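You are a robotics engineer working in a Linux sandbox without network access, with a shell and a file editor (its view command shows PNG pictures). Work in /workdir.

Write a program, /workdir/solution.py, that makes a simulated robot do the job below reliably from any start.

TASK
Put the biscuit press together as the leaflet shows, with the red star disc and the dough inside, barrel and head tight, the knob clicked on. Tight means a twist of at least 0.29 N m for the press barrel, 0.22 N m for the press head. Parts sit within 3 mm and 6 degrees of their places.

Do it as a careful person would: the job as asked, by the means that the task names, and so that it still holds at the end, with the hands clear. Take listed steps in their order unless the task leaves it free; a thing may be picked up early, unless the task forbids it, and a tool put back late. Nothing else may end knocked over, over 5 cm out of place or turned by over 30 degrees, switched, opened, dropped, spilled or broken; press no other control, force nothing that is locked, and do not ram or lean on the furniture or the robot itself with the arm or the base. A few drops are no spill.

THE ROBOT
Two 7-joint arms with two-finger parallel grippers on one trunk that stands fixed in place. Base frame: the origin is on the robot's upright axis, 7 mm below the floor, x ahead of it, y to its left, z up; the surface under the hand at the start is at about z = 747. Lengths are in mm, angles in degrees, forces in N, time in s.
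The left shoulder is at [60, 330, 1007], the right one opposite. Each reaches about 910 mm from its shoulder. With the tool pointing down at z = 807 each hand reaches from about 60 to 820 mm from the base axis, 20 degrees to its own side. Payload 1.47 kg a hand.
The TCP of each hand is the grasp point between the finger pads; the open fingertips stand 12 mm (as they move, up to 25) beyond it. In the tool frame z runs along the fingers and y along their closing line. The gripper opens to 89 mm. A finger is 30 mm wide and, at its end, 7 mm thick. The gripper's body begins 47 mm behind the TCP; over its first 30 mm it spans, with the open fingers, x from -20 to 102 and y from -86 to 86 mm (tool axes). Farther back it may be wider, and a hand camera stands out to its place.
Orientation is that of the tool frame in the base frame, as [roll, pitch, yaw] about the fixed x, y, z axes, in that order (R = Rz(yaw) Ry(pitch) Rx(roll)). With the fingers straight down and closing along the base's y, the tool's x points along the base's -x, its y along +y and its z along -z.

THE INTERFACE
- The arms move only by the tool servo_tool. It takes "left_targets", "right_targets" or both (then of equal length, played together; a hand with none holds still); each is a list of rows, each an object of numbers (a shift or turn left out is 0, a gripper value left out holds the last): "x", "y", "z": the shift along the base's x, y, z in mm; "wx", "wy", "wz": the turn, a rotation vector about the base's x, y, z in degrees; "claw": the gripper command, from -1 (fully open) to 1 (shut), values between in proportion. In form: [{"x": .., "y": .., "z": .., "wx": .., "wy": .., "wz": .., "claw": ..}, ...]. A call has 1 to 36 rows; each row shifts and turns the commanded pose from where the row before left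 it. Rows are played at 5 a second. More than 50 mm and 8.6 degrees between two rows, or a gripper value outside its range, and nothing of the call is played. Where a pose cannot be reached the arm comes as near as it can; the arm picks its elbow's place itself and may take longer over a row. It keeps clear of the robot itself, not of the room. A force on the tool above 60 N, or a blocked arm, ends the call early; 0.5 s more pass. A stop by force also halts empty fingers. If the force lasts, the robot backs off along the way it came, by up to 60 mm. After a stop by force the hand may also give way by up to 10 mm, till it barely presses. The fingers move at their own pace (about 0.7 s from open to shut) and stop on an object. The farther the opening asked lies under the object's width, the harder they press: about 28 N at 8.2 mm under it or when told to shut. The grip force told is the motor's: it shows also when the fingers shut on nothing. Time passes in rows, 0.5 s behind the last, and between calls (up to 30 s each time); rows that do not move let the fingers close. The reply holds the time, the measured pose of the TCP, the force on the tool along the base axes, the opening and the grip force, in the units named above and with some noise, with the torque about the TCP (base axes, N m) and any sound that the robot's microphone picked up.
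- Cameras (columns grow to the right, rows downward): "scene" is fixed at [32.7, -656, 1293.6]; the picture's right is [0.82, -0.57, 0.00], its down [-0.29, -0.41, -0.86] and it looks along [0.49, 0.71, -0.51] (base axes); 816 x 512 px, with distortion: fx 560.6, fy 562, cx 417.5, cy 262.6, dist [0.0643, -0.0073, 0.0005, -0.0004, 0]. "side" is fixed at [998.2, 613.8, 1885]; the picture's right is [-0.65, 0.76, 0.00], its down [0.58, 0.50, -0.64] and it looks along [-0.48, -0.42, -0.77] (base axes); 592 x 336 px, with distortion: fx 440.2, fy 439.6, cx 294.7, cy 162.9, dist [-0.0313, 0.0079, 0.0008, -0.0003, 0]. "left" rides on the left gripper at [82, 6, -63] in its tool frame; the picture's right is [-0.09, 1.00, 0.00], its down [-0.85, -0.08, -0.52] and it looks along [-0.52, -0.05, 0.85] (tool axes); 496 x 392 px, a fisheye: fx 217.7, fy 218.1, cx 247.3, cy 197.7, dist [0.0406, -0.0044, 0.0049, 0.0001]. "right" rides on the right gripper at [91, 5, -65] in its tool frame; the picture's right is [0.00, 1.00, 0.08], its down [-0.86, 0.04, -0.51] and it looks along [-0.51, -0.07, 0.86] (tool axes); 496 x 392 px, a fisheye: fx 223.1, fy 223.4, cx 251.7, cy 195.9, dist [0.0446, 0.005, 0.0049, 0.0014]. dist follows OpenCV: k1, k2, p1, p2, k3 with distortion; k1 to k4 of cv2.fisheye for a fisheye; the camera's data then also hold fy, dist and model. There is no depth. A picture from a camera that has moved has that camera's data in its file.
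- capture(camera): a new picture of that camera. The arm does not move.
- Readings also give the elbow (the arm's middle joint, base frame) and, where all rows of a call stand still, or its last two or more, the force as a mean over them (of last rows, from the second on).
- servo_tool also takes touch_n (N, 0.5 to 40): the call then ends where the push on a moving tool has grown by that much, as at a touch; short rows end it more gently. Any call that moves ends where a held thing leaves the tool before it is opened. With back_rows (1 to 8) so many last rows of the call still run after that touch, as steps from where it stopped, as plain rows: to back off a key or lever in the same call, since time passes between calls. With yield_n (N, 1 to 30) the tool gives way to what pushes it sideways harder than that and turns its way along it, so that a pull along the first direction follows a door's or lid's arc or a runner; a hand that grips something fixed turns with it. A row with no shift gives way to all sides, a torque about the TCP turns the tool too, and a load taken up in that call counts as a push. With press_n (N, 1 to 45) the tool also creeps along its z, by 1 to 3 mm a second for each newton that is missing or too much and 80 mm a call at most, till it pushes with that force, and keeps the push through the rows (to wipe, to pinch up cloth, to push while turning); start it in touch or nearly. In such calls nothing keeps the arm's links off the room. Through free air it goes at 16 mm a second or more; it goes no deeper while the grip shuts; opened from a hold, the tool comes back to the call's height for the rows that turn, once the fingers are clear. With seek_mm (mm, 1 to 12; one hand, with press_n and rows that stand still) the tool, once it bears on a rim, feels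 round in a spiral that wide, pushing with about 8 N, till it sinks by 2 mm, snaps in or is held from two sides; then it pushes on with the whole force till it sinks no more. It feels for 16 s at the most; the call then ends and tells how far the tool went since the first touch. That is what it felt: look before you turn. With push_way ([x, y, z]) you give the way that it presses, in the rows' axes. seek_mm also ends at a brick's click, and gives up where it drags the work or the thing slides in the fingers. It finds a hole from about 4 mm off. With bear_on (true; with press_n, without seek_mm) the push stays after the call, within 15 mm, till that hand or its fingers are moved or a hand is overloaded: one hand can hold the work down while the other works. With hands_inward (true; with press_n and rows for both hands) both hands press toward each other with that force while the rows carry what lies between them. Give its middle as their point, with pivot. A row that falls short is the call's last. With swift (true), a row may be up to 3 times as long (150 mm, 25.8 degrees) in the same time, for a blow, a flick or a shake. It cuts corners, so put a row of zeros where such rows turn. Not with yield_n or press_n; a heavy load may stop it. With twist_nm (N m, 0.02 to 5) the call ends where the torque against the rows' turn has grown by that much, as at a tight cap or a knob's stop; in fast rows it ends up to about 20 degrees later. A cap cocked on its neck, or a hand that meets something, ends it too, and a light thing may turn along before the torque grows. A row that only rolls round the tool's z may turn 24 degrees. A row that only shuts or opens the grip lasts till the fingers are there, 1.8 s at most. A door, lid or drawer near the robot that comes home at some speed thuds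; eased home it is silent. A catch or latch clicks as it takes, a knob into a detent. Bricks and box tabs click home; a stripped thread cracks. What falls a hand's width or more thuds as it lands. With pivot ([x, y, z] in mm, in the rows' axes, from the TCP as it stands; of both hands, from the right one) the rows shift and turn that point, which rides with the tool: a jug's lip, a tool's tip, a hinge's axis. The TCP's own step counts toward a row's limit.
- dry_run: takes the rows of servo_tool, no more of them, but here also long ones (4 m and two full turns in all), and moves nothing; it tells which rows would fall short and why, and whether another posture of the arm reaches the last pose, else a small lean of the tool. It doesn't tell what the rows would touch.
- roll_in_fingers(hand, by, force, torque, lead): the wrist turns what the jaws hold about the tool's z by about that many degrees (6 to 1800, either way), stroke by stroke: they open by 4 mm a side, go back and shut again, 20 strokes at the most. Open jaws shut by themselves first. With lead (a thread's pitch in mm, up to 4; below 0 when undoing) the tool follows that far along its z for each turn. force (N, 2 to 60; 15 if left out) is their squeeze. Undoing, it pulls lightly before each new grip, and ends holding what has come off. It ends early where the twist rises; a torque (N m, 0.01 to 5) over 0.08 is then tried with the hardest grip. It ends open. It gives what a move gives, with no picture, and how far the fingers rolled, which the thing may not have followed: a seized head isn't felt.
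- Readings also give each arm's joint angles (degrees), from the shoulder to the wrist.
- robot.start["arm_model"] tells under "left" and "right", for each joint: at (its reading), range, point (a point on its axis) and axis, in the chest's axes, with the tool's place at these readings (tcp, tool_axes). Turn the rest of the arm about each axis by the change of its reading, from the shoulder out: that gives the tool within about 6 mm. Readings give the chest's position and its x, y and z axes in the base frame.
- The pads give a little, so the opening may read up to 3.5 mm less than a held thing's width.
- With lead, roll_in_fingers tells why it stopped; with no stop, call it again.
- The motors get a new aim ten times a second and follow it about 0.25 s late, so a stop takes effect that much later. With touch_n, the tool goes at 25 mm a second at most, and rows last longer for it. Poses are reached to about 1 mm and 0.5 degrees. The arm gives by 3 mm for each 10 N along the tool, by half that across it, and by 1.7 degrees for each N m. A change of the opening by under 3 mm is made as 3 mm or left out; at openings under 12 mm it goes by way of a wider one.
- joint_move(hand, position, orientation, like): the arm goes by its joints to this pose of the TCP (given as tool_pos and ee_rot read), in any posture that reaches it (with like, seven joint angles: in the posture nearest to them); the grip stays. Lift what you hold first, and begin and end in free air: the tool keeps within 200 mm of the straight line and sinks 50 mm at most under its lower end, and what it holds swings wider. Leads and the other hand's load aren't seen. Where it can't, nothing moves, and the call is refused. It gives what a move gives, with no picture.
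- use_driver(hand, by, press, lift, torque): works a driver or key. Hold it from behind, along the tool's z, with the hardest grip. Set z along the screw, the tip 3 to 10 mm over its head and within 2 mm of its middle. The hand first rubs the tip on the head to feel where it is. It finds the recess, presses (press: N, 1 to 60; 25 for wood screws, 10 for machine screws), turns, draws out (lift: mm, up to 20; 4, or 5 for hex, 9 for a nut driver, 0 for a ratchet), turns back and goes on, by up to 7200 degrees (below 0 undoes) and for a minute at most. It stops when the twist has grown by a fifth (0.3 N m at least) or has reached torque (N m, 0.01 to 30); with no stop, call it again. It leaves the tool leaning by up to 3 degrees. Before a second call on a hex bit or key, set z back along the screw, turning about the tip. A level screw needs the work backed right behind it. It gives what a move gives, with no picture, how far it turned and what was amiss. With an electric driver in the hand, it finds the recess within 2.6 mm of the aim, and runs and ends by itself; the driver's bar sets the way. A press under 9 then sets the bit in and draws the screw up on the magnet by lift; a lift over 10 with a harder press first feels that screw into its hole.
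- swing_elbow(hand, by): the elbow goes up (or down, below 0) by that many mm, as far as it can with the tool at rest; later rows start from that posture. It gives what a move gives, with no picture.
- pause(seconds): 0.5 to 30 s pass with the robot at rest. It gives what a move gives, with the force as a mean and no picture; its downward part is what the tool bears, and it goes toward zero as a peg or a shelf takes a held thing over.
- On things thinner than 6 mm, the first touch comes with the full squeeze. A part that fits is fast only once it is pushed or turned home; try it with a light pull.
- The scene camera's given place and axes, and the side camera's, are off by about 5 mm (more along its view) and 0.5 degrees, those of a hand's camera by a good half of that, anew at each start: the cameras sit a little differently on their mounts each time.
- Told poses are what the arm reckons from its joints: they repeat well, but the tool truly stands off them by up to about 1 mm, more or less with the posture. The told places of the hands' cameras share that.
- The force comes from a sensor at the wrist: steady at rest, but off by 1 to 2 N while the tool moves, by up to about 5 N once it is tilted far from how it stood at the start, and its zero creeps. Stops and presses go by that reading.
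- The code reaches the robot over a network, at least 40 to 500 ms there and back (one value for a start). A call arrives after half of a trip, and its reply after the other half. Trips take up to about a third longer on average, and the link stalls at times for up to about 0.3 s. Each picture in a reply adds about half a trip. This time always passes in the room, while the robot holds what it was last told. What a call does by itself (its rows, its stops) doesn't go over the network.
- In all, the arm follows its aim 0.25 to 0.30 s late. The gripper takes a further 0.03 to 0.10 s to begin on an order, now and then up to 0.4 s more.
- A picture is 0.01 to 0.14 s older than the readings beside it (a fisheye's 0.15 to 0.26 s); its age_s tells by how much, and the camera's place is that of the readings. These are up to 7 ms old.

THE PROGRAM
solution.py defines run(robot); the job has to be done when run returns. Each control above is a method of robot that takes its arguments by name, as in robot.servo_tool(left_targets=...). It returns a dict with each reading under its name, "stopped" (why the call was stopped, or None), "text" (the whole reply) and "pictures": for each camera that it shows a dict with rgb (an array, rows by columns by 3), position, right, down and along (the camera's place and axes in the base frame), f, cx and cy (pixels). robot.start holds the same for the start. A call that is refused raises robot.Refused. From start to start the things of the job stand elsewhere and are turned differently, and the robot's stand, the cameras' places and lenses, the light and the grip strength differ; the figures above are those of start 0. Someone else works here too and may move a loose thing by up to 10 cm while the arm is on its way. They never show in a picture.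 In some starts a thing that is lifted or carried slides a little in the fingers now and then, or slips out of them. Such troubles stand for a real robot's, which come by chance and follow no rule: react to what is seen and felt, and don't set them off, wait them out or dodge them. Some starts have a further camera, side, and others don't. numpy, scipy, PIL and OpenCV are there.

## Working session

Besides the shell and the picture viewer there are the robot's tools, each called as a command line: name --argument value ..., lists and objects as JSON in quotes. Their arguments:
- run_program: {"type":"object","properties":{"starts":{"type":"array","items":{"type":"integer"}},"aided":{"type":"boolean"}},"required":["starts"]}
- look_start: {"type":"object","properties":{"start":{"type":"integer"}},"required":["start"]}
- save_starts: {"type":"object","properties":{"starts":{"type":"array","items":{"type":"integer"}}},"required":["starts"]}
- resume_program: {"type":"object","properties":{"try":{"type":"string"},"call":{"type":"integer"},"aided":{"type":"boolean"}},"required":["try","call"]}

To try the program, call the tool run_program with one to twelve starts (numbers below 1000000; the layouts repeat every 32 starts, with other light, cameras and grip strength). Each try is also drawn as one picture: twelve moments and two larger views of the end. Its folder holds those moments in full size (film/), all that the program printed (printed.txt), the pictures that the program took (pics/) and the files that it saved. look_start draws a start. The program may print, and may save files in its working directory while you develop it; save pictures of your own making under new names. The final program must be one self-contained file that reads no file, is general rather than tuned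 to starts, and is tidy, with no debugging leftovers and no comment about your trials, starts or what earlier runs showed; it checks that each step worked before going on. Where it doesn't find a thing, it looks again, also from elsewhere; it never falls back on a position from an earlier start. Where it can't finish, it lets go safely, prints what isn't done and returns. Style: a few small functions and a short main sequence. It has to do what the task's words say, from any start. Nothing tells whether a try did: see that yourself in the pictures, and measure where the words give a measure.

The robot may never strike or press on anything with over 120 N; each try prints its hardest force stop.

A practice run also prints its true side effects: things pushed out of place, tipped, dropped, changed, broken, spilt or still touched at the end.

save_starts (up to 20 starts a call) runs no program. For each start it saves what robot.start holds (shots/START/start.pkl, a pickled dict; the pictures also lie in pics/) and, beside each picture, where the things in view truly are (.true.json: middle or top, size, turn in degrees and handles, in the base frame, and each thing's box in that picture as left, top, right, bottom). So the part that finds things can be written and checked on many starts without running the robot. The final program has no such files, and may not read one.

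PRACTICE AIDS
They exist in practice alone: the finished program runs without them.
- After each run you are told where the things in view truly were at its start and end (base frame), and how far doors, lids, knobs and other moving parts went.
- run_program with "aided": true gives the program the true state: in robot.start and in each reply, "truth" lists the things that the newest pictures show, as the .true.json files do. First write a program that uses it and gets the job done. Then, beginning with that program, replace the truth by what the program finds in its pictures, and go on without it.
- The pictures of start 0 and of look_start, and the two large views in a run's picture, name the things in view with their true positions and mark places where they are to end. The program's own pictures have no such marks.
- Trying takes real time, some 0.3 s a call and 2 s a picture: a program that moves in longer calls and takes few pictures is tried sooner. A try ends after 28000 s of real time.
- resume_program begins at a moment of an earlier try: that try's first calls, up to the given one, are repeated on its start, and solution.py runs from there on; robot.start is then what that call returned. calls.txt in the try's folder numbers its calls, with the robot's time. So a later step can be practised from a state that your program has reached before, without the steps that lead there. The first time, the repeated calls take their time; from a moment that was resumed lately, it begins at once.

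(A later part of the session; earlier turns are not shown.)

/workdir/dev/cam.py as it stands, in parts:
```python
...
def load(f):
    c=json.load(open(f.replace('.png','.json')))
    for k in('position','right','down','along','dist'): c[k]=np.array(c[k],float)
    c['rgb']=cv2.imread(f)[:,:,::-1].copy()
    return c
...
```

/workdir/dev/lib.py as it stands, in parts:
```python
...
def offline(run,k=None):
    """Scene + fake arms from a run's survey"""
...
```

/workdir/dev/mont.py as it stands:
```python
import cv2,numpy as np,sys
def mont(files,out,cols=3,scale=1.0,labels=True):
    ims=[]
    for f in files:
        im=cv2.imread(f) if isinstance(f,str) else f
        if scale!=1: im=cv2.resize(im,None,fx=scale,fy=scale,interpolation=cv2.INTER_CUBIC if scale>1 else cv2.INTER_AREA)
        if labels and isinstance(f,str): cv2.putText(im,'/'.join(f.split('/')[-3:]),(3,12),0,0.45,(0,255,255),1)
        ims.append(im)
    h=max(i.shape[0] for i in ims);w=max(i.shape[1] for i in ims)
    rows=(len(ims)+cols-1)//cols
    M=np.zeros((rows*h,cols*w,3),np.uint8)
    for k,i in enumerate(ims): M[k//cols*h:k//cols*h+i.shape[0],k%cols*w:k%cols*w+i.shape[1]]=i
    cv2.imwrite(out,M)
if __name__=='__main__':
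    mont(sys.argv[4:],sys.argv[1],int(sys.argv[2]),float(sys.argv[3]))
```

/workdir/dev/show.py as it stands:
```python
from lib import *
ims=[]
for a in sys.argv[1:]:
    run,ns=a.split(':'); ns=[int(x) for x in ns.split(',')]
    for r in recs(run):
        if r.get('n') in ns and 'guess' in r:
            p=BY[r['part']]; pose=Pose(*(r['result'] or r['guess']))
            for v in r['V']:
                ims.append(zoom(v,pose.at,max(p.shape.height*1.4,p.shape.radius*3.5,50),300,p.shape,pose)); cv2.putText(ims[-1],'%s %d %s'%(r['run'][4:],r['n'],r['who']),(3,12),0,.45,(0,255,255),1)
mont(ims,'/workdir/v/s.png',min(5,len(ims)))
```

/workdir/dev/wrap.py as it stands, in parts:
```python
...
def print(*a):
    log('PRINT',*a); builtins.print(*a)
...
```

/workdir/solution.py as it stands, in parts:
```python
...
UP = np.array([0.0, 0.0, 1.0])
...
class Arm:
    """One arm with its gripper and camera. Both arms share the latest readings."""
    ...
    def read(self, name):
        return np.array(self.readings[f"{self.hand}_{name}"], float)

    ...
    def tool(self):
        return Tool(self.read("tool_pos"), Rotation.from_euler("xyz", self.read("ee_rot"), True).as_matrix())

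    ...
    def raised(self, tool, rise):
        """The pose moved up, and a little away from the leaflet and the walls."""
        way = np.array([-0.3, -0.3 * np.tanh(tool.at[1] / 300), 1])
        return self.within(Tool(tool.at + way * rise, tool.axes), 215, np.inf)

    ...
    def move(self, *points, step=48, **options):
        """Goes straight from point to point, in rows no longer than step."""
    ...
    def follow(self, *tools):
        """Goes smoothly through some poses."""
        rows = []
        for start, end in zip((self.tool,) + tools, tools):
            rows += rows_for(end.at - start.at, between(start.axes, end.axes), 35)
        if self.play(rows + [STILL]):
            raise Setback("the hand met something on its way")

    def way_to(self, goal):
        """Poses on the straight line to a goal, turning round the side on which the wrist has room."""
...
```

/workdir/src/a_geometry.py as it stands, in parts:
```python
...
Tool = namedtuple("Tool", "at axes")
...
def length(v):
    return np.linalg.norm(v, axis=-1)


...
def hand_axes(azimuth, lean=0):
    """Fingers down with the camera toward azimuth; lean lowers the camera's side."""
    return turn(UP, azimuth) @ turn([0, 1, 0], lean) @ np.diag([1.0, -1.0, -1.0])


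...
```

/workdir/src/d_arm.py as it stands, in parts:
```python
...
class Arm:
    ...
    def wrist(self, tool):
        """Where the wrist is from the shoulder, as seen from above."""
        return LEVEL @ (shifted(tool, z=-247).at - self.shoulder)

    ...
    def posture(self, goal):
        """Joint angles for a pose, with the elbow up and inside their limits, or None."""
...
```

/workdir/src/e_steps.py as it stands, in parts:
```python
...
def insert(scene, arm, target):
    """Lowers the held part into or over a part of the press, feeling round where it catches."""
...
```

```bash
cd /workdir; f(){ grep -v "choose\|turn " runs/043_start$1/log.txt | awk -v p="$2" '$0~p{f=1} f' | head -$3 | cut -c1-165; echo; }; f 39 "check_hold star" 26; f 52 "see pick foot" 24; f 34 "check_hold knob" 20
```

```text
 112 214   see check_hold star disc s 0.76 oc 0.00 d [ 0.9 -1.6  4. ] err [ 1.2 -2.4 -0.9] tilt 0/0
 112 214   press hover 1 0.26 d [-1.1 -1.7] err [ 0.2 -1.7]
 114 217   feel True  short [-0.3  0.3 27.5] held err [ 0.  -1.6 -1.2] 0
 116 220   feel True  short [ 0.7 -0.3 27.7] held err [-0.6 -2.2 -1. ] 0
 117 222 PRINT put the star disc in: it did not go in
 123 229   press hover 2 0.41 d [-0.1 -0.7] err [1.2 0.4]
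 126 233   see check_hold star disc s 0.79 oc 0.00 d [ 1.7 -0.7  3.5] err [ 1.  -2.5 -1.8] tilt 0/0
 126 233   press hover 1 0.25 d [ 0.1 -1.6] err [ 1.3 -1.2]
 128 236   feel True  short [-0.3  0.2 27.9] held err [-0.1 -1.4 -4.8] 0
 130 239   feel True  short [-0.1  0.  27.5] held err [-0.5 -1.6 -5.2] 0
 131 241 PRINT put the star disc in: it did not go in
 137 248   press hover 2 0.40 d [ 2.3 -1.6] err [ 1.6 -0.2]
 140 252   see check_hold star disc s 0.76 oc 0.00 d [ 1.5 -0.5  8.9] err [ 0.8 -2.3 -0.7] tilt 0/0
 140 252   press hover 1 0.26 d [-0.4 -0.9] err [ 1.2 -1.1]
 141 254      servo left [436.7, 3.7, 794.8] F [-0.4, 0.0, 1.4] row 4 (left hand): the force on the tool passed its limit at 60 N (the readings are from after the st
 141 254 PRINT put the star disc in: the hand met something on its way
 142 256      servo left [485.3, -10.0, 817.3] F [-0.2, -0.2, 0.0]  {'stops so far': '1, the hardest at 60 N'}
 143 258      servo left [486.1, -10.7, 818.4] F [-0.2, -0.2, -0.1]  {'stops so far': '1, the hardest at 60 N'}
 144 260      pause right [380.2, -379.6, 1076.8] F [0.1, 0.7, 0.1]  {'stops so far': '1, the hardest at 60 N'}
 146 262      servo left [379.7, 18.8, 818.7] F [-0.1, -0.2, -0.2]  {'stops so far': '1, the hardest at 60 N'}
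 147 264      pause right [380.1, -379.6, 1076.8] F [-0.2, 0.4, 0.0]  {'stops so far': '1, the hardest at 60 N'}
 148 264   press hover 2 0.43 d [ 1.8 -0.3] err [1.3 0.5]
 149 266      servo left [437.9, 3.7, 803.6] F [-0.3, -0.1, 0.0]  {'stops so far': '1, the hardest at 60 N'}
 150 267      pause right [380.2, -379.7, 1076.8] F [-0.1, 0.5, 0.2]  {'stops so far': '1, the hardest at 60 N'}
 151 267   see check_hold star disc s 0.77 oc 0.00 d [ 1.8 -0.  -0.1] err [ 1.2 -2.6 -1. ] tilt 0/0
 151 267   press hover 1 0.21 d [ 0.3 -1.4] err [ 1.6 -0.9]

  62 114   see pick foot ring s 0.76 oc 0.00 d [0.7 0.8 2.3] err [ 1.4  1.2 -1.5] tilt 0/0
  68 121   see pick foot ring s 0.67 oc 0.00 d [0.2 1.1 2.2] err [1.6 2.3 0.7] tilt 0/0
  69 126   feel False  short [-0.4 -0.4 -1.6]
  70 127   grip True 53.9 55.1 27.8
  72 131      servo left [441.9, 21.4, 795.5] F [0.0, 0.0, -0.3] row 8 (left hand): the held thing left the tool 
  80 140   UNSEEN stand_foot foot ring s -0.03 oc 0.00 d [0. 0. 0.] err [ -48.2 -126.5   -1.9] tilt 0/0
  94 156   SEARCH foot ring 4 0.87 [481.6 131.3 754.6] [ 0.6 -0.7 -1.4] tilt 2/0
  94 156 PRINT stand the foot ring up: it was not in its place
 102 169   see pick foot ring s 0.77 oc 0.00 d [ 0.1  0.9 -0.3] err [ 0.7  0.2 -1.7] tilt 0/0
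 109 178   see pick foot ring s 0.72 oc 0.00 d [0.9 1.2 1.9] err [1.6 1.3 0.2] tilt 0/0
 110 182   feel False  short [ 0.4 -0.1 -1.2]
 111 184   grip True 53.9 54.8 28.1
 114 191   feel True  short [0.3 0.3 8.3] held err [ 1.1 -0.3 -1.6] 0
 123 201   see stand_foot foot ring s 0.75 oc 0.00 d [ 0.5 -0.   0. ] err [ 1.3 -0.5 -1.9] tilt 0/0
 131 211   see pick star disc s 1.14 oc 0.00 d [0.2 0.6 0.6] err [ 0.6  0.9 -1. ] tilt 0/0
 138 220   see pick star disc s 1.03 oc 0.00 d [0.2 0.1 0.3] err [ 0.8  1.  -0.7] tilt 0/0
 139 224   feel False  short [ 0.3 -1.2 -0. ]
 140 225   grip True 44.1 43.2 28.2
 148 237   press hover 2 0.52 d [0.1 0.4] err [ 1.4 -0.1]
 151 240   see check_hold star disc s 0.85 oc 0.00 d [ 0.4 -2.4  5.4] err [ 1.7 -0.7 -0.9] tilt 0/0
 151 240   press hover 1 0.35 d [ 0.5 -1.3] err [ 1.9 -1.5]
 153 242   feel True  short [ 0.8 -1.  30.7] held err [ 1.2 -1.1 -1.2] 0
 155 245   feel True  short [ 0.1 -0.1 30.6] held err [ 0.9 -1.2 -1.3] 0
 156 246 PRINT put the star disc in: it did not go in

 595 896   see check_hold knob s 0.61 oc 0.00 d [-0.  -0.3  1.1] err [0.6 0.1 0.6] tilt 0/0
 595 896   press hover 1 0.19 d [-0.   0.4] err [-1.2  0.7] rod [-1.  0.] 0
 597 900   feel True  short [0.2 0.3 5.9] held err [ 0.  -0.3 -0.7] 0
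 606 909   press is_seated 2 0.26 d [0.3 0.5] err [-0.9  0.8] rod [-1.  0.] 0
 606 909   see is_seated knob s 0.82 oc 0.00 d [-0.2 -0.5  1.7] err [-0.1 -0.7  0.1] tilt 0/0
 609 915   feel True  short [-0.1  0.6 31.2]
 610 917      servo right [481.8, 2.2, 998.1] F [-0.1, 0.1, 2.5] row 7 (right hand): the force on the tool passed its limit at 85 N (the readings are from after the 
 610 917   tap {'z': 9.5} {'z': -50} [ 0. -1. 16.] (array([482.,   2., 943.]), 0) [480.3, 11.0, 908.4] [-0.1  0.1  2.5]
 611 918      servo right [481.6, 2.5, 1037.8] F [0.5, 0.2, -1.2]  {'stops so far': '1, the hardest at 85 N'}
 612 919      servo right [482.4, 1.6, 1007.7] F [0.5, 0.4, -1.0]  {'stops so far': '1, the hardest at 85 N'}
 613 921      servo right [482.5, 1.6, 1007.5] F [0.5, 0.2, -1.0]  {'stops so far': '1, the hardest at 85 N'}
 614 922      servo right [482.4, 1.3, 1032.2] F [0.7, 0.3, -0.9]  {'stops so far': '1, the hardest at 85 N'}
 615 924      joint right [482.3, -53.5, 1043.9] F [0.5, 0.2, -1.2]  {'stops so far': '1, the hardest at 85 N'}
 616 925      pause right [482.4, -53.3, 1043.8] F [0.5, 0.3, -1.2]  {'stops so far': '1, the hardest at 85 N'}
 618 927      servo right [482.2, 56.7, 1043.7] F [0.2, 0.0, -1.0]  {'stops so far': '1, the hardest at 85 N'}
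 619 928      pause right [482.2, 56.6, 1043.7] F [0.2, 0.0, -0.9]  {'stops so far': '1, the hardest at 85 N'}
 620 928   press take_top 2 0.29 d [-0.  -0.9] err [ 0.1 -0.1] rod [0. 1.] 0
 621 930      servo right [481.2, 1.1, 1010.7] F [0.4, 0.1, -0.8]  {'stops so far': '1, the hardest at 85 N'}
 622 932      pause right [481.3, 1.1, 1010.9] F [0.5, 0.1, -0.9]  {'stops so far': '1, the hardest at 85 N'}
 623 932   press take_top 1 0.26 d [-0.2 -0. ] err [-0.1 -0.1] rod [0. 1.] 0
```

```bash
cd /workdir && f(){ grep -v "turn " runs/043_start$1/log.txt | awk -v p="$2" '$0~p{f=1} f' | head -$3 | cut -c1-165; echo; }; f 42 "see pick barrel" 34; f 49 "see pick head" 14;  f 55 "hook depth" 60 | grep -v "choose options" | head -24
```

```text
 180 344   see pick barrel s 0.93 oc 0.00 d [0.4 3.5 0.7] err [-0.7 -0.4 -0.4] tilt 90/90
 180 344   choose plan_grasp cost 0.7 [617.6 229.8 787.7] x [ 0.8 -0.   0.6] z [ 0.6 -0.  -0.8] [60.1 44.1] gaps [ 5. 22. 27.]
 186 353   see pick barrel s 0.88 oc 0.00 d [-0.1  0.1 -0.1] err [-0.8 -0.3 -0.5] tilt 89/90
 187 358   feel False  short [ 0.5  0.1 -0.1]
 188 359   grip True 44.1 44.1 28.0
 189 361      servo left [610.7, 229.5, 829.9] F [0.7, 0.5, 1.1] row 6 (left hand): the held thing left the tool 
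 190 363 PRINT the barrel: it slipped from the fingers
 199 377   press is_seated 2 0.33 d [ 0.3 -0.4] err [ 0.1 -0.5]
 199 377   see is_seated barrel s 0.32 oc 0.19 d [ 2.9  3.8 10. ] err [ -59.1 -221.7   45.4] tilt 0/90
 215 403   SEARCH barrel 4 0.85 [639.  225.9 775.7] [-1.  -0.1 -0.3] tilt 90/90
 215 403 PRINT set the barrel on: it was not in its place
 215 403   choose plan_grasp cost 0.5 [607.4 227.1 787.9] x [ 0.8 -0.   0.6] z [ 0.6 -0.  -0.8] [60.1 44.1] gaps [ 5.8 22.1 22.2]
 223 417   see pick barrel s 0.91 oc 0.00 d [-0.  -0.1 -0.4] err [-1.  -0.2 -0.7] tilt 90/90
 223 417   choose plan_grasp cost 0.6 [607.3 226.9 787.4] x [ 0.8 -0.   0.6] z [ 0.6 -0.  -0.8] [60.1 44.1] gaps [ 5.3 21.6 21.7]
 228 425   see pick barrel s 0.90 oc 0.00 d [-0.3 -0.4 -0.2] err [-1.3 -0.6 -0.9] tilt 91/90
 229 430   feel False  short [-0.  -0.  -0.6]
 230 432   grip True 44.1 44.1 27.4
 231 434   choose hover cost -1.1 [581.   11.5 845.8] x [ 0.2  0.6 -0.8] z [-0.2 -0.7 -0.6] [57.1] gaps [30. 30. 30.]
 236 445      servo left [566.2, 14.7, 895.9] F [-2.1, 1.3, -2.0]  {'left hand out of reach, approached as far as the arm can': 'row 3 (row 3: the arm is stretched; 
 237 447      servo left [566.4, 14.0, 896.6] F [-2.0, 1.5, -1.7]  {'left hand out of reach, approached as far as the arm can': 'row 1 (row 1: the arm is stretched; 
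 239 448   press hover 2 0.52 d [-0.   0.1] err [ 0.1 -0.4]
 240 451      servo left [565.5, 12.1, 910.5] F [-2.2, 1.2, -2.1]  {'left hand out of reach, approached as far as the arm can': 'row 3 (row 3: the arm is stretched; 
 241 452      servo left [567.2, 12.7, 910.7] F [-2.2, 1.3, -2.3]  {'left hand out of reach, approached as far as the arm can': 'row 1 (row 1: the arm is stretched; 
 243 454   see check_hold barrel s 0.86 oc 0.00 d [ 0.8 -0.2 -0.6] err [ 0.3 -0.6 -0. ] tilt 0/180
 243 454   press hover 1 0.39 d [-0.5  0.2] err [-0.4 -0.3]
 244 455      servo left [567.5, 13.0, 911.1] F [-2.2, 0.9, -1.8]  {'left hand out of reach, approached as far as the arm can': 'row 1 (row 1: the arm is stretched; 
 245 458      servo left [570.2, 12.7, 889.6] F [-2.9, 1.1, -1.8]  {'left hand out of reach, approached as far as the arm can': 'row 9 (row 9: joint 6 at its end (1 
 245 458   feel False  short [-16.6   2.7  51.8] held err [-0.4 -0.3  0.8] 180
 247 461      servo left [569.6, 12.5, 900.6] F [-2.1, 1.2, -2.1]  {'left hand out of reach, approached as far as the arm can': 'row 1 (row 1: the arm is stretched; 
 248 462      servo left [569.4, 2.4, 896.2] F [-2.3, 1.1, -2.2]  {'left hand out of reach, approached as far as the arm can': 'row 5 (row 5: the arm is stretched; s
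 248 462   feel False  short [-5.9 12.3  4.8] held err [-0.  -0.7  0.4] 180
 250 469   feel False  short [-0.6  0.1  1.1] held err [-0.2 -0.2  1.3] 160
 250 469   hook depth 3.3
 252 473      servo left [577.0, 42.8, 894.4] F [-3.3, 1.5, -2.1]  {'left hand out of reach, approached as far as the arm can': 'row 2 (row 2: joint 6 at its end (1 

 398 640   see pick head s 0.93 oc 0.00 d [-1.9  0.4 -1.5] err [-0.7  0.5 -0.2] tilt 28/28
 398 640   choose plan_grasp cost 6.9 [ 286.5 -369.9  771.7] x [ 1.  -0.2 -0.2] z [-0.2  0.2 -1. ] [71.5 55.5] gaps [ 4.1 11.5 30. ]
 404 648   see pick head s 0.90 oc 0.00 d [-0.3  0.2  0.3] err [-1.   0.7  0.1] tilt 28/28
 405 652   feel False  short [-0.1  0.6  0.4]
 406 654   grip True 55.5 55.7 27.7
 407 656   choose hover cost -1.0 [424.4  47.2 927.8] x [ 0.2 -0.7 -0.6] z [-0.2  0.6 -0.8] [68.7] gaps [30. 30. 30.]
 413 665   press hover 2 0.46 d [-0.2  0.2] err [-0.1 -0.2] rod [ 1. -1.] 0
 416 668   see check_hold head s 1.10 oc 0.00 d [ 2.1 -7.3  1.9] err [ 1.  -4.7  1.6] tilt 0/1
 416 668   press hover 1 0.41 d [0.4 0.1] err [ 0.3 -0.2] rod [ 1. -1.] 0
 418 672   feel True  short [ 0.2  0.3 51.2] held err [ 1.1 -6.   1.9] 1
 420 676   feel True  short [ 0.2  0.2 51.2] held err [ 1.5 -5.1  1.9] 1
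 422 680   feel True  short [-0.  -0.6 50.8] held err [ 1.6 -5.7  1.5] 1
 424 683   feel True  short [ 0.1  0.2 51. ] held err [ 1.3 -4.9  1.7] 1
 426 687   feel True  short [ 0.2 -0.  50.9] held err [ 1.7 -5.3  1.6] 1

 209 384   hook depth 8.9
 210 386 PRINT set the barrel on: its other end has to go down
 210 386   choose lay_down cost 7.1 [683.3 271.8 781.7] x [0.4 0.7 0.6] z [ 0.3  0.6 -0.8] [58.6] gaps [ 8.2 13.3 19.6]
 213 398   feel True  short [ 0.  -0.9 10. ] held err [-0.1 -0.1  1. ] 90
 215 402 PRINT set the barrel on: it was laid down to be taken by its top
 216 403   choose plan_grasp cost 6.3 [708.2 314.2 787.8] x [-0.4 -0.8  0.5] z [-0.3 -0.4 -0.9] [62.4 46.4] gaps [ 6.9 12.6 30. ]
 222 417      servo left [638.7, 354.7, 1059.4] F [-1.1, 1.0, 0.2]  {'left hand out of reach, approached as far as the arm can': 'row 3 (row 3: the arm is stretched;
 224 418   see pick barrel s 0.78 oc 0.00 d [-2.6  0.3  1.8] err [-0.7 -0.8  2.8] tilt 94/90
 224 418   choose plan_grasp cost 0.7 [695.5 297.  792.8] x [-0.5 -0.8 -0.2] z [ 0.1  0.2 -1. ] [62.4 46.4] gaps [19.6 30.  30. ]
 231 429   see pick barrel s 1.12 oc 0.00 d [-0.7  1.1 -1.3] err [-1.4  0.3  1.6] tilt 90/90
 232 434   feel False  short [-0.1 -0.8 -0.4]
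 233 436   grip True 46.4 46.0 27.8
 234 438   choose lay_down cost 0.1 [702.9 305.8 788.2] x [ 0.5  0.8 -0.3] z [-0.1 -0.2 -1. ] [59.] gaps [16.3 30.  30. ]
 237 451   feel True  short [-0.4  0.3 15.9] held err [0.6 0.1 2.9] 86
 239 454 PRINT set the barrel on: it was laid down to be taken by its top
 240 456   choose plan_grasp cost 0.3 [682.7 271.5 789.6] x [0.4 0.7 0.6] z [ 0.3  0.6 -0.8] [62.4 46.4] gaps [14.6 18.1 22.4]
 248 468   see pick barrel s 1.08 oc 0.00 d [ 0.6 -0.6 -6.4] err [ 1.3 -0.5  0.4] tilt 90/90
 248 468   choose plan_grasp cost 0.4 [683.4 270.9 783.5] x [0.4 0.7 0.6] z [ 0.3  0.6 -0.8] [62.4 46.4] gaps [ 8.4 14.3 20.1]
 254 476   see pick barrel s 0.97 oc 0.00 d [-0.7 -1.5  2.5] err [ 0.6 -2.   2.9] tilt 87/90
 255 481   feel False  short [-0.1 -0.5  0.3]
 256 483   grip True 46.4 46.0 28.2
 257 485   choose hover cost -1.1 [435.5  16.5 862. ] x [ 0.2  0.6 -0.8] z [-0.2 -0.7 -0.6] [59.] gaps [30. 30. 30.]
 263 495   press hover 2 0.44 d [-0.2 -4.5] err [1.2 0.3]
 266 499   see check_hold barrel s 1.03 oc 0.00 d [ 0.7 -1.  -0. ] err [ 0.7 -0.8  0.1] tilt 0/1
```

```bash
cd /workdir && f(){ grep -v "turn \|stops so far" runs/043_start$1/log.txt | awk -v p="$2" '$0~p{f=1} f' | head -$3 | cut -c1-165; echo; }; f 39 "see pick star" 7;  f 42 "hook depth" 12; f 49 "check_hold head" 70 | grep -v "feel True  short .* 5[01]\|choose\|press" | head -14; grep "choose plan_grasp" runs/037_start49/log.txt | sed -n '11,12p' | cut -c1-170; grep "choose plan_grasp" runs/043_start52/log.txt | sed -n '6p' | cut -c1-170; grep -h "tap\|heard" runs/043_start{34,49,51,55,62}/log.txt runs/037_start{35,36,46}/log.txt| cut -c1-330; cd dev; python3 show.py 043_start39:112,140 043_start52:151 043_start49:416 043_start42:199
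```

```text
  93 182   see pick star disc s 1.01 oc 0.00 d [ 1.1 -1.  -0.4] err [ 1.1 -0.7 -0.8] tilt 0/0
  93 182   choose plan_grasp cost -0.4 [406.1 263.3 794.4] x [0.3 1.  0. ] z [ 0.  0. -1.] [59.6 43.6] gaps [11.5 15.1 19.4]
 100 192   see pick star disc s 0.88 oc 0.00 d [0.6 0.5 0.6] err [ 1.6 -0.2 -0.2] tilt 0/0
 101 197   feel False  short [ 0.3 -0.2 -0.6]
 102 199   grip True 43.6 42.9 27.8
 103 201   choose hover cost -0.5 [430.6   5.1 791.2] x [ 0.3  1.  -0. ] z [-0. -0. -1.] [55.9] gaps [25.2 30.  30. ]
 109 210   press hover 2 0.43 d [ 2.7 -0.1] err [1.3 0.1]

 250 469   hook depth 3.3
 252 473      servo left [577.0, 42.8, 894.4] F [-3.3, 1.5, -2.1]  {'left hand out of reach, approached as far as the arm can': 'row 2 (row 2: joint 6 at its end (1 
 254 476      servo left [577.0, 44.9, 998.5] F [-3.0, 1.3, -2.1]  {'left hand out of reach, approached as far as the arm can': 'row 3 (row 3: joint 6 at its end (1 
 261 489   press is_seated 2 0.31 d [-0.6  0.1] err [-0.6 -0.3]
 261 489   see is_seated barrel s 0.35 oc 0.36 d [0.9 4.4 0.8] err [-207.7  -87.9   52.2] tilt 5/90
 261 489   choose steady cost -0.6 [572.5  14.3 773.5] x [-0.2  0.7 -0.7] z [ 0.2 -0.7 -0.7] [72] gaps [ 8.6 16.4 30. ]
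 270 504   press steady 2 0.30 d [0.3 0.3] err [-0.3 -0. ]
 273 509   press steady 1 0.19 d [ 2.  -0.6] err [ 1.7 -0.6]
 274 514   feel False  short [ 0.3 -0.1 -0. ]
 275 516   grip True 53.9 55.1 28.3
 283 527   press take_top 2 0.34 d [ 0.4 -0.2] err [ 0.1 -0.2]
 286 531   press take_top 1 0.32 d [-0.2  0.3] err [-0.1  0.1]

 416 668   see check_hold head s 1.10 oc 0.00 d [ 2.1 -7.3  1.9] err [ 1.  -4.7  1.6] tilt 0/1
 447 726 PRINT set the head on: it did not go in
 457 737   see check_hold head s 0.94 oc 0.00 d [-0.9  2.   0.5] err [ 0.4 -3.7  1.9] tilt 1/2
 488 796 PRINT set the head on: it did not go in
 497 806   see check_hold head s 0.75 oc 0.00 d [-1.9  4.1  2. ] err [ 0.  -0.7  3.2] tilt 1/5
 500 813   feel True  short [ 0.2  0.2 14.1] held err [ 0.3 -1.   3.8] 1
 511 827   see is_seated head s 0.75 oc 0.00 d [-0.5 -0.8  0.9] err [-0.4  0.6  0.7] tilt 0/0
 529 857   feel False  short [ 0.1 -1.1  0.1]
 530 859   grip True 55.5 55.7 27.8
 543 877   feel False  short [-0.5 -0.  -0.9]
 544 879   grip True 55.5 55.2 28.2
 590 960      servo right [420.8, 59.9, 864.4] F [-0.3, 0.6, 0.2] row 4 (right hand): the torque grew by the amount asked 
 594 966   grip True 55.5 54.3 27.7
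 620 1004   see is_seated head s 0.80 oc 0.00 d [-0.2 -0.3  0.7] err [-0.1  0.2  0.4] tilt 0/0
 411 665   choose plan_grasp cost 6.8 [ 287.6 -370.   771.9] x [ 0.9 -0.2 -0.2] z [-0.2  0.2 -1. ] [71.5 55.5] gaps [ 4.3 11.7 30. ]
 419 677   choose plan_grasp cost 6.7 [ 287.6 -366.9  772.3] x [ 1.  -0.  -0.2] z [-0.2  0.  -1. ] [71.5 55.5] gaps [ 1.1 16.3 30. ]
 131 211   choose plan_grasp cost -0.4 [430.6 431.9 793.1] x [0. 1. 0.] z [ 0.  0. -1.] [60.1 44.1] gaps [12.9 13.6 17.4]
 610 917      servo right [481.8, 2.2, 998.1] F [-0.1, 0.1, 2.5] row 7 (right hand): the force on the tool passed its limit at 85 N (the readings are from after the stop) {'heard': 'snap', 'stops so far': '1, the hardest at 85 N'}
 610 917   tap {'z': 9.5} {'z': -50} [ 0. -1. 16.] (array([482.,   2., 943.]), 0) [480.3, 11.0, 908.4] [-0.1  0.1  2.5]
 728 1171      servo right [420.6, 61.7, 978.2] F [-2.6, -0.6, 11.5]  {'heard': 'snap'}
 728 1171   tap {'z': 9.5} {'z': -50} [ 1.   0.  16.4] (array([421. ,  61. , 923.6]), 0) [418.8, 70.2, 892.9] [-2.6 -0.6 11.5]
 639 976      servo right [499.4, -10.1, 984.2] F [-1.7, -2.1, 14.6]  {'heard': 'snap'}
 639 976   tap {'z': 9.5} {'z': -50} [ 0.  1. 15.] (array([500., -11., 931.]), 0) [497.9, -0.5, 897.4] [-1.7 -2.1 14.6]
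 730 1310      servo right [433.6, 1.4, 999.1] F [-3.4, -1.7, 12.4]  {'heard': 'snap'}
 730 1310   tap {'z': 9.5} {'z': -50} [ 0.   1.  15.6] (array([434. ,   1. , 944.4]), 0) [432.0, 10.4, 912.0] [-3.4 -1.7 12.4]
 658 1250      servo right [543.1, -6.9, 994.4] F [-2.4, -0.7, 14.8]  {'heard': 'snap'}
 658 1250   tap {'z': 9.5} {'z': -50} [ 1.   1.  16.2] (array([542. ,  -8. , 940.8]), 1) [541.6, 2.2, 906.6] [-2.4 -0.7 14.8]
 703 1205      servo right [531.9, -18.1, 973.9] F [-2.7, 0.0, 15.2]  {'heard': 'snap'}
 703 1205   tap {'z': 9.5} {'z': -50} [ 1.   0.  14.4] (array([532. , -19. , 921.6]), 0) [530.8, -7.9, 887.9] [-2.7  0.  15.2]
 674 1026      servo right [439.0, -6.1, 994.6] F [-3.3, -3.1, 15.6]  {'heard': 'snap'}
 674 1026   tap {'z': 9.5} {'z': -50} [ 1.   1.  15.8] (array([439. ,  -8. , 940.2]), 1) [437.2, 1.7, 906.1] [-3.3 -3.1 15.6]
 645 1192      servo right [472.6, -68.1, 991.7] F [-5.5, -2.2, 17.7]  {'heard': 'snap'}
 645 1192   tap {'z': 9.5} {'z': -50} [ 0.   0.  15.6] (array([474. , -69. , 938.4]), 1) [471.4, -58.7, 902.3] [-5.5 -2.2 17.7]
```

View /workdir/v/s.png

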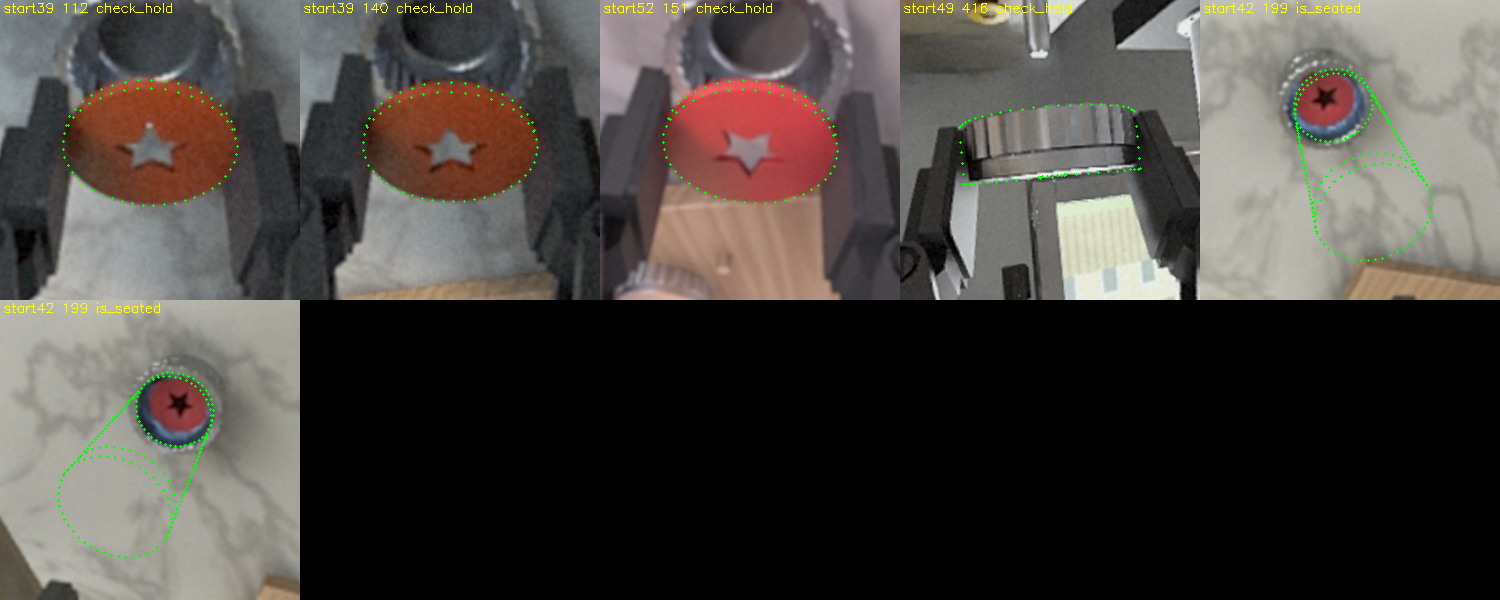

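```bash
cd /workdir && for s in 39 52; do grep -h "check_hold\|PRINT" runs/043_start$s/log.txt | grep -v "did not go" | cut -c1-125; done; grep -h "check_hold" runs/043_start{34,42,49,51,55,62}/log.txt | python3 -c "
import sys,re,numpy as np
for l in sys.stdin:
    d,e=[np.array(x.split(),float) for x in re.findall(r'\[(.*?)\]',l)]
    if np.linalg.norm(d-e)>2.6 or np.linalg.norm(d)>3.5: print(l.strip()[:130])
"; grep "^ 23[1-7]" runs/043_start42/log.txt | cut -c1-420; python3 - <<'E'
import sys; sys.path.insert(0,'dev')
import os; os.chdir('dev')
from lib import *
import lib
S,A,tr,V=offline('043_start42',10)
a=A['left']
for p in ([581,11.5,845.8],[581,11.5,876],[634,-3,876],[528,25,876]):
    t=Tool(np.array(p,float),hand_axes(75,50)); print(a.posture(t),length(a.wrist(t)))
print(a.model['range'].T)
E
```

```text
 112 214   see check_hold star disc s 0.76 oc 0.00 d [ 0.9 -1.6  4. ] err [ 1.2 -2.4 -0.9] tilt 0/0
 126 233   see check_hold star disc s 0.79 oc 0.00 d [ 1.7 -0.7  3.5] err [ 1.  -2.5 -1.8] tilt 0/0
 140 252   see check_hold star disc s 0.76 oc 0.00 d [ 1.5 -0.5  8.9] err [ 0.8 -2.3 -0.7] tilt 0/0
 141 254 PRINT put the star disc in: the hand met something on its way
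 151 267   see check_hold star disc s 0.77 oc 0.00 d [ 1.8 -0.  -0.1] err [ 1.2 -2.6 -1. ] tilt 0/0
 166 288   see check_hold star disc s 0.76 oc 0.00 d [2.2 0.4 0.5] err [ 1.4 -1.8 -0.9] tilt 0/0
 180 307   see check_hold star disc s 0.77 oc 0.00 d [ 2.  -0.3 -0.1] err [ 1.2 -2.2 -0.7] tilt 0/0
 197 330   see check_hold star disc s 0.78 oc 0.00 d [1.8 0.8 0.7] err [ 1.5 -1.8 -0.6] tilt 0/1
 211 349   see check_hold star disc s 0.75 oc 0.00 d [2.3 0.4 0.2] err [ 2.2 -1.8 -0.3] tilt 0/0
 216 357 PRINT Stopped, as 8 attempts failed. Not done: put the star disc in, put the sealing ring in, set the barrel on, scr
  94 156 PRINT stand the foot ring up: it was not in its place
 151 240   see check_hold star disc s 0.85 oc 0.00 d [ 0.4 -2.4  5.4] err [ 1.7 -0.7 -0.9] tilt 0/0
 166 257   see check_hold star disc s 0.74 oc 0.00 d [ 0.9 -0.2 -0.3] err [ 1.8 -1.5 -1.7] tilt 0/0
 181 274   see check_hold star disc s 0.90 oc 0.00 d [1.  0.1 4.5] err [ 1.6 -0.8 -0.9] tilt 0/1
 195 289   see check_hold star disc s 0.89 oc 0.00 d [ 0.5 -0.2 -0.4] err [ 1.9 -0.9 -1.1] tilt 0/1
 210 306   see check_hold star disc s 0.96 oc 0.00 d [1.  0.  4.2] err [ 1.3 -0.6 -0.5] tilt 0/1
 211 308 PRINT put the star disc in: the hand met something on its way
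 220 317   see check_hold star disc s 0.93 oc 0.00 d [ 0.7 -0.3  0. ] err [ 1.5  0.  -0.4] tilt 0/1
 234 333   see check_hold star disc s 0.93 oc 0.00 d [0.8 0.4 0.2] err [ 1.3  0.2 -0.3] tilt 0/1
 248 348   see check_hold star disc s 0.95 oc 0.00 d [ 0.9 -0.  -0.1] err [ 1.9 -0.7 -1.3] tilt 0/1
 253 355 PRINT Stopped, as 8 attempts failed. Not done: put the star disc in, put the sealing ring in, set the barrel on, scr
416 668   see check_hold head s 1.10 oc 0.00 d [ 2.1 -7.3  1.9] err [ 1.  -4.7  1.6] tilt 0/1
457 737   see check_hold head s 0.94 oc 0.00 d [-0.9  2.   0.5] err [ 0.4 -3.7  1.9] tilt 1/2
497 806   see check_hold head s 0.75 oc 0.00 d [-1.9  4.1  2. ] err [ 0.  -0.7  3.2] tilt 1/5
158 255   see check_hold sealing ring s 0.97 oc 0.00 d [-0.4 -2.5 -3.5] err [-0.1 -2.4 -1.7] tilt 0/0
417 766   see check_hold dough s 0.97 oc 0.00 d [2.1 3.4 0. ] err [2.7 5.9 1.2] tilt 0/178
136 276   see check_hold sealing ring s 0.93 oc 0.00 d [-0.3 -2.2 -4. ] err [-0.1 -3.7 -2.2] tilt 0/1
326 637   see check_hold dough s 1.05 oc 0.00 d [1.5 4.5 0.2] err [2.9 5.2 1.1] tilt 0/179
 231 434   choose hover cost -1.1 [581.   11.5 845.8] x [ 0.2  0.6 -0.8] z [-0.2 -0.7 -0.6] [57.1] gaps [30. 30. 30.]
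 236 445      servo left [566.2, 14.7, 895.9] F [-2.1, 1.3, -2.0]  {'left hand out of reach, approached as far as the arm can': 'row 3 (row 3: the arm is stretched; short by 9.0 mm and 0.0 degrees)'}
 237 447      servo left [566.4, 14.0, 896.6] F [-2.0, 1.5, -1.7]  {'left hand out of reach, approached as far as the arm can': 'row 1 (row 1: the arm is stretched; short by 31.0 mm and 0.0 degrees)'}
[16.2 36.8  0.  95.5 58.8 63.6 55.7] 585.911078405789
[16.  33.8  0.  95.4 57.4 65.4 58.5] 585.911078405789
[15.5 44.3  0.  78.4 55.  69.3 64.1] 640.8309919158961
[ 16.6  24.6   0.  109.5  59.7  62.4  54.1] 531.2261213402265
[[-175. -116. -175.   -3. -175.  -95. -175.]
 [ 175.  118.  175.  181.  175.  178.  175.]]
```

```bash
cd /workdir; cat > dev/b3.py <<'E'

np.set_printoptions(precision=0,suppress=True,linewidth=250)
import pickle
def log(*a):
    with open('log.txt','a') as f: print(*a,file=f)
S0=pickle.loads(BLOB)
def run(robot):
    class R: start=S0
    arm=Arm(R,'left',dict(S0)); arm.robot=robot; arm.readings.update(robot.start)
    def say(n): log(n,arm.tool.at,arm.read('joint angles'),arm.read('elbow'),'mine',arm.posture(arm.tool))
    say('grasp')
    arm.move(arm.tool.at+UP*40)
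    way=arm.way_to(Tool(np.array([634,-3,876.]),hand_axes(75,50)))
    for w in way[2::3]+way[-1:]:
        arm.follow(arm.raised(w,30)); say('way')
    arm.follow(Tool(np.array([528,25,876.]),hand_axes(75,50))); say('other')
E
python3 - <<'E'
import pickle
d=pickle.load(open('shots/10/start.pkl','rb')); d['pictures']={k:{'position':v['position']} for k,v in d['pictures'].items()}; d.pop('truth',None)
open('dev/blob.py','w').write('\nBLOB=%r\n'%pickle.dumps(d))
E
cat src/*.py dev/blob.py dev/b3.py > solution.py
```

```text
(no output)
```

resume_program --try "043_start42" --call 230 --aided true

```text
start 42: the program ran to its end; ended at 445 s after 9 calls; force stops 0; side effects: press barrel is still touched; picture: runs/044_start42/film.png
truly, at the start (base frame, mm): press foot ring middle [637.0, 92.0, 751.0], turned 151.0 degrees; star disc middle [512.0, 343.0, 768.0], turned 61.0 degrees; sealing ring middle [571.0, 270.0, 767.0], turned -111.0 degrees; dough log middle [471.0, 170.0, 764.0], turned -91.0 degrees; plunger middle [770.0, -184.0, 788.0], turned -122.0 degrees; stop collar middle [542.0, -413.0, 745.0], turned 167.0 degrees; press barrel middle [650.0, 226.0, 776.0], turned 90.0 degrees; press head middle [477.0, -249.0, 746.0], turned -171.0 degrees; plunger knob middle [771.0, -334.0, 767.0], turned 74.0 degrees; diamond disc middle [489.0, 289.0, 768.0], turned -108.0 degrees; flower disc middle [526.0, 401.0, 768.0], turned -108.0 degrees; disc stand middle [591.0, 318.0, 752.0], turned -108.0 degrees; plunger stand middle [684.0, -274.0, 750.0], turned -113.0 degrees
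truly, at the end (base frame, mm): press foot ring middle [578.0, 1.0, 751.0], turned 151.0 degrees; star disc middle [579.0, 1.0, 751.0], turned 61.0 degrees; sealing ring middle [579.0, 2.0, 754.0], turned -126.0 degrees; dough log middle [471.0, 170.0, 764.0], turned -91.0 degrees; plunger middle [770.0, -184.0, 788.0], turned -122.0 degrees; stop collar middle [542.0, -413.0, 745.0], turned 167.0 degrees; press barrel middle [615.0, 136.0, 848.0], turned 52.0 degrees; press head middle [477.0, -249.0, 746.0], turned -171.0 degrees; plunger knob middle [771.0, -334.0, 767.0], turned 74.0 degrees; diamond disc middle [489.0, 289.0, 768.0], turned -108.0 degrees; disc stand middle [591.0, 318.0, 752.0], turned -108.0 degrees; flower disc middle [526.0, 401.0, 768.0], turned -108.0 degrees; biscuit press leaflet middle [907.0, 9.0, 870.0], turned -86.0 degrees; plunger stand middle [684.0, -274.0, 750.0], turned -113.0 degrees
```

```bash
cd /workdir && cat runs/044*/log.txt
```

```text
grasp [607. 227. 787.] [-15.  37.  42. 130.  54. -37. -51.] [ 271.  352. 1216.] mine [ 21.  28.  -4. 137.  19. -25.  -4.]
way [601. 195. 863.] [  -8.   36.   45.  101.  115.  -44. -101.] [ 264.  323. 1223.] mine [ 13.  13.  -0. 128. -42.  15.  59.]
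way [606. 155. 871.] [   0.   56.   50.   64.  127.  -71. -111.] [ 322.  288. 1142.] mine [ 20.  19.  -0. 112. -13.  40.  50.]
way [608. 136. 876.] [  11.   75.   72.   27.  108.  -92. -116.] [ 333.  228. 1066.] mine [ 21.  24.  -0. 102.  -5.  50.  51.]
way [607. 134. 876.] [  10.   75.   72.   29.  109.  -92. -115.] [ 334.  230. 1067.] mine [ 21.  24.  -0. 102.  -5.  50.  51.]
way [606. 134. 876.] [  10.   76.   75.   29.  106.  -93. -115.] [ 334.  230. 1066.] mine [ 21.  24.  -0. 102.  -4.  50.  51.]
way [605. 133. 877.] [   9.   75.   75.   30.  107.  -93. -114.] [ 335.  234. 1068.] mine [ 21.  23.  -0. 102.  -3.  51.  51.]
way [605. 132. 877.] [  10.   75.   75.   30.  107.  -93. -114.] [ 335.  233. 1067.] mine [ 21.  23.  -0. 102.  -3.  51.  51.]
other [599. 128. 877.] [  10.   76.   76.   27.  108.  -94. -112.] [ 335.  231. 1066.] mine [ 20.  23.   0. 102.   1.  52.  51.]
```

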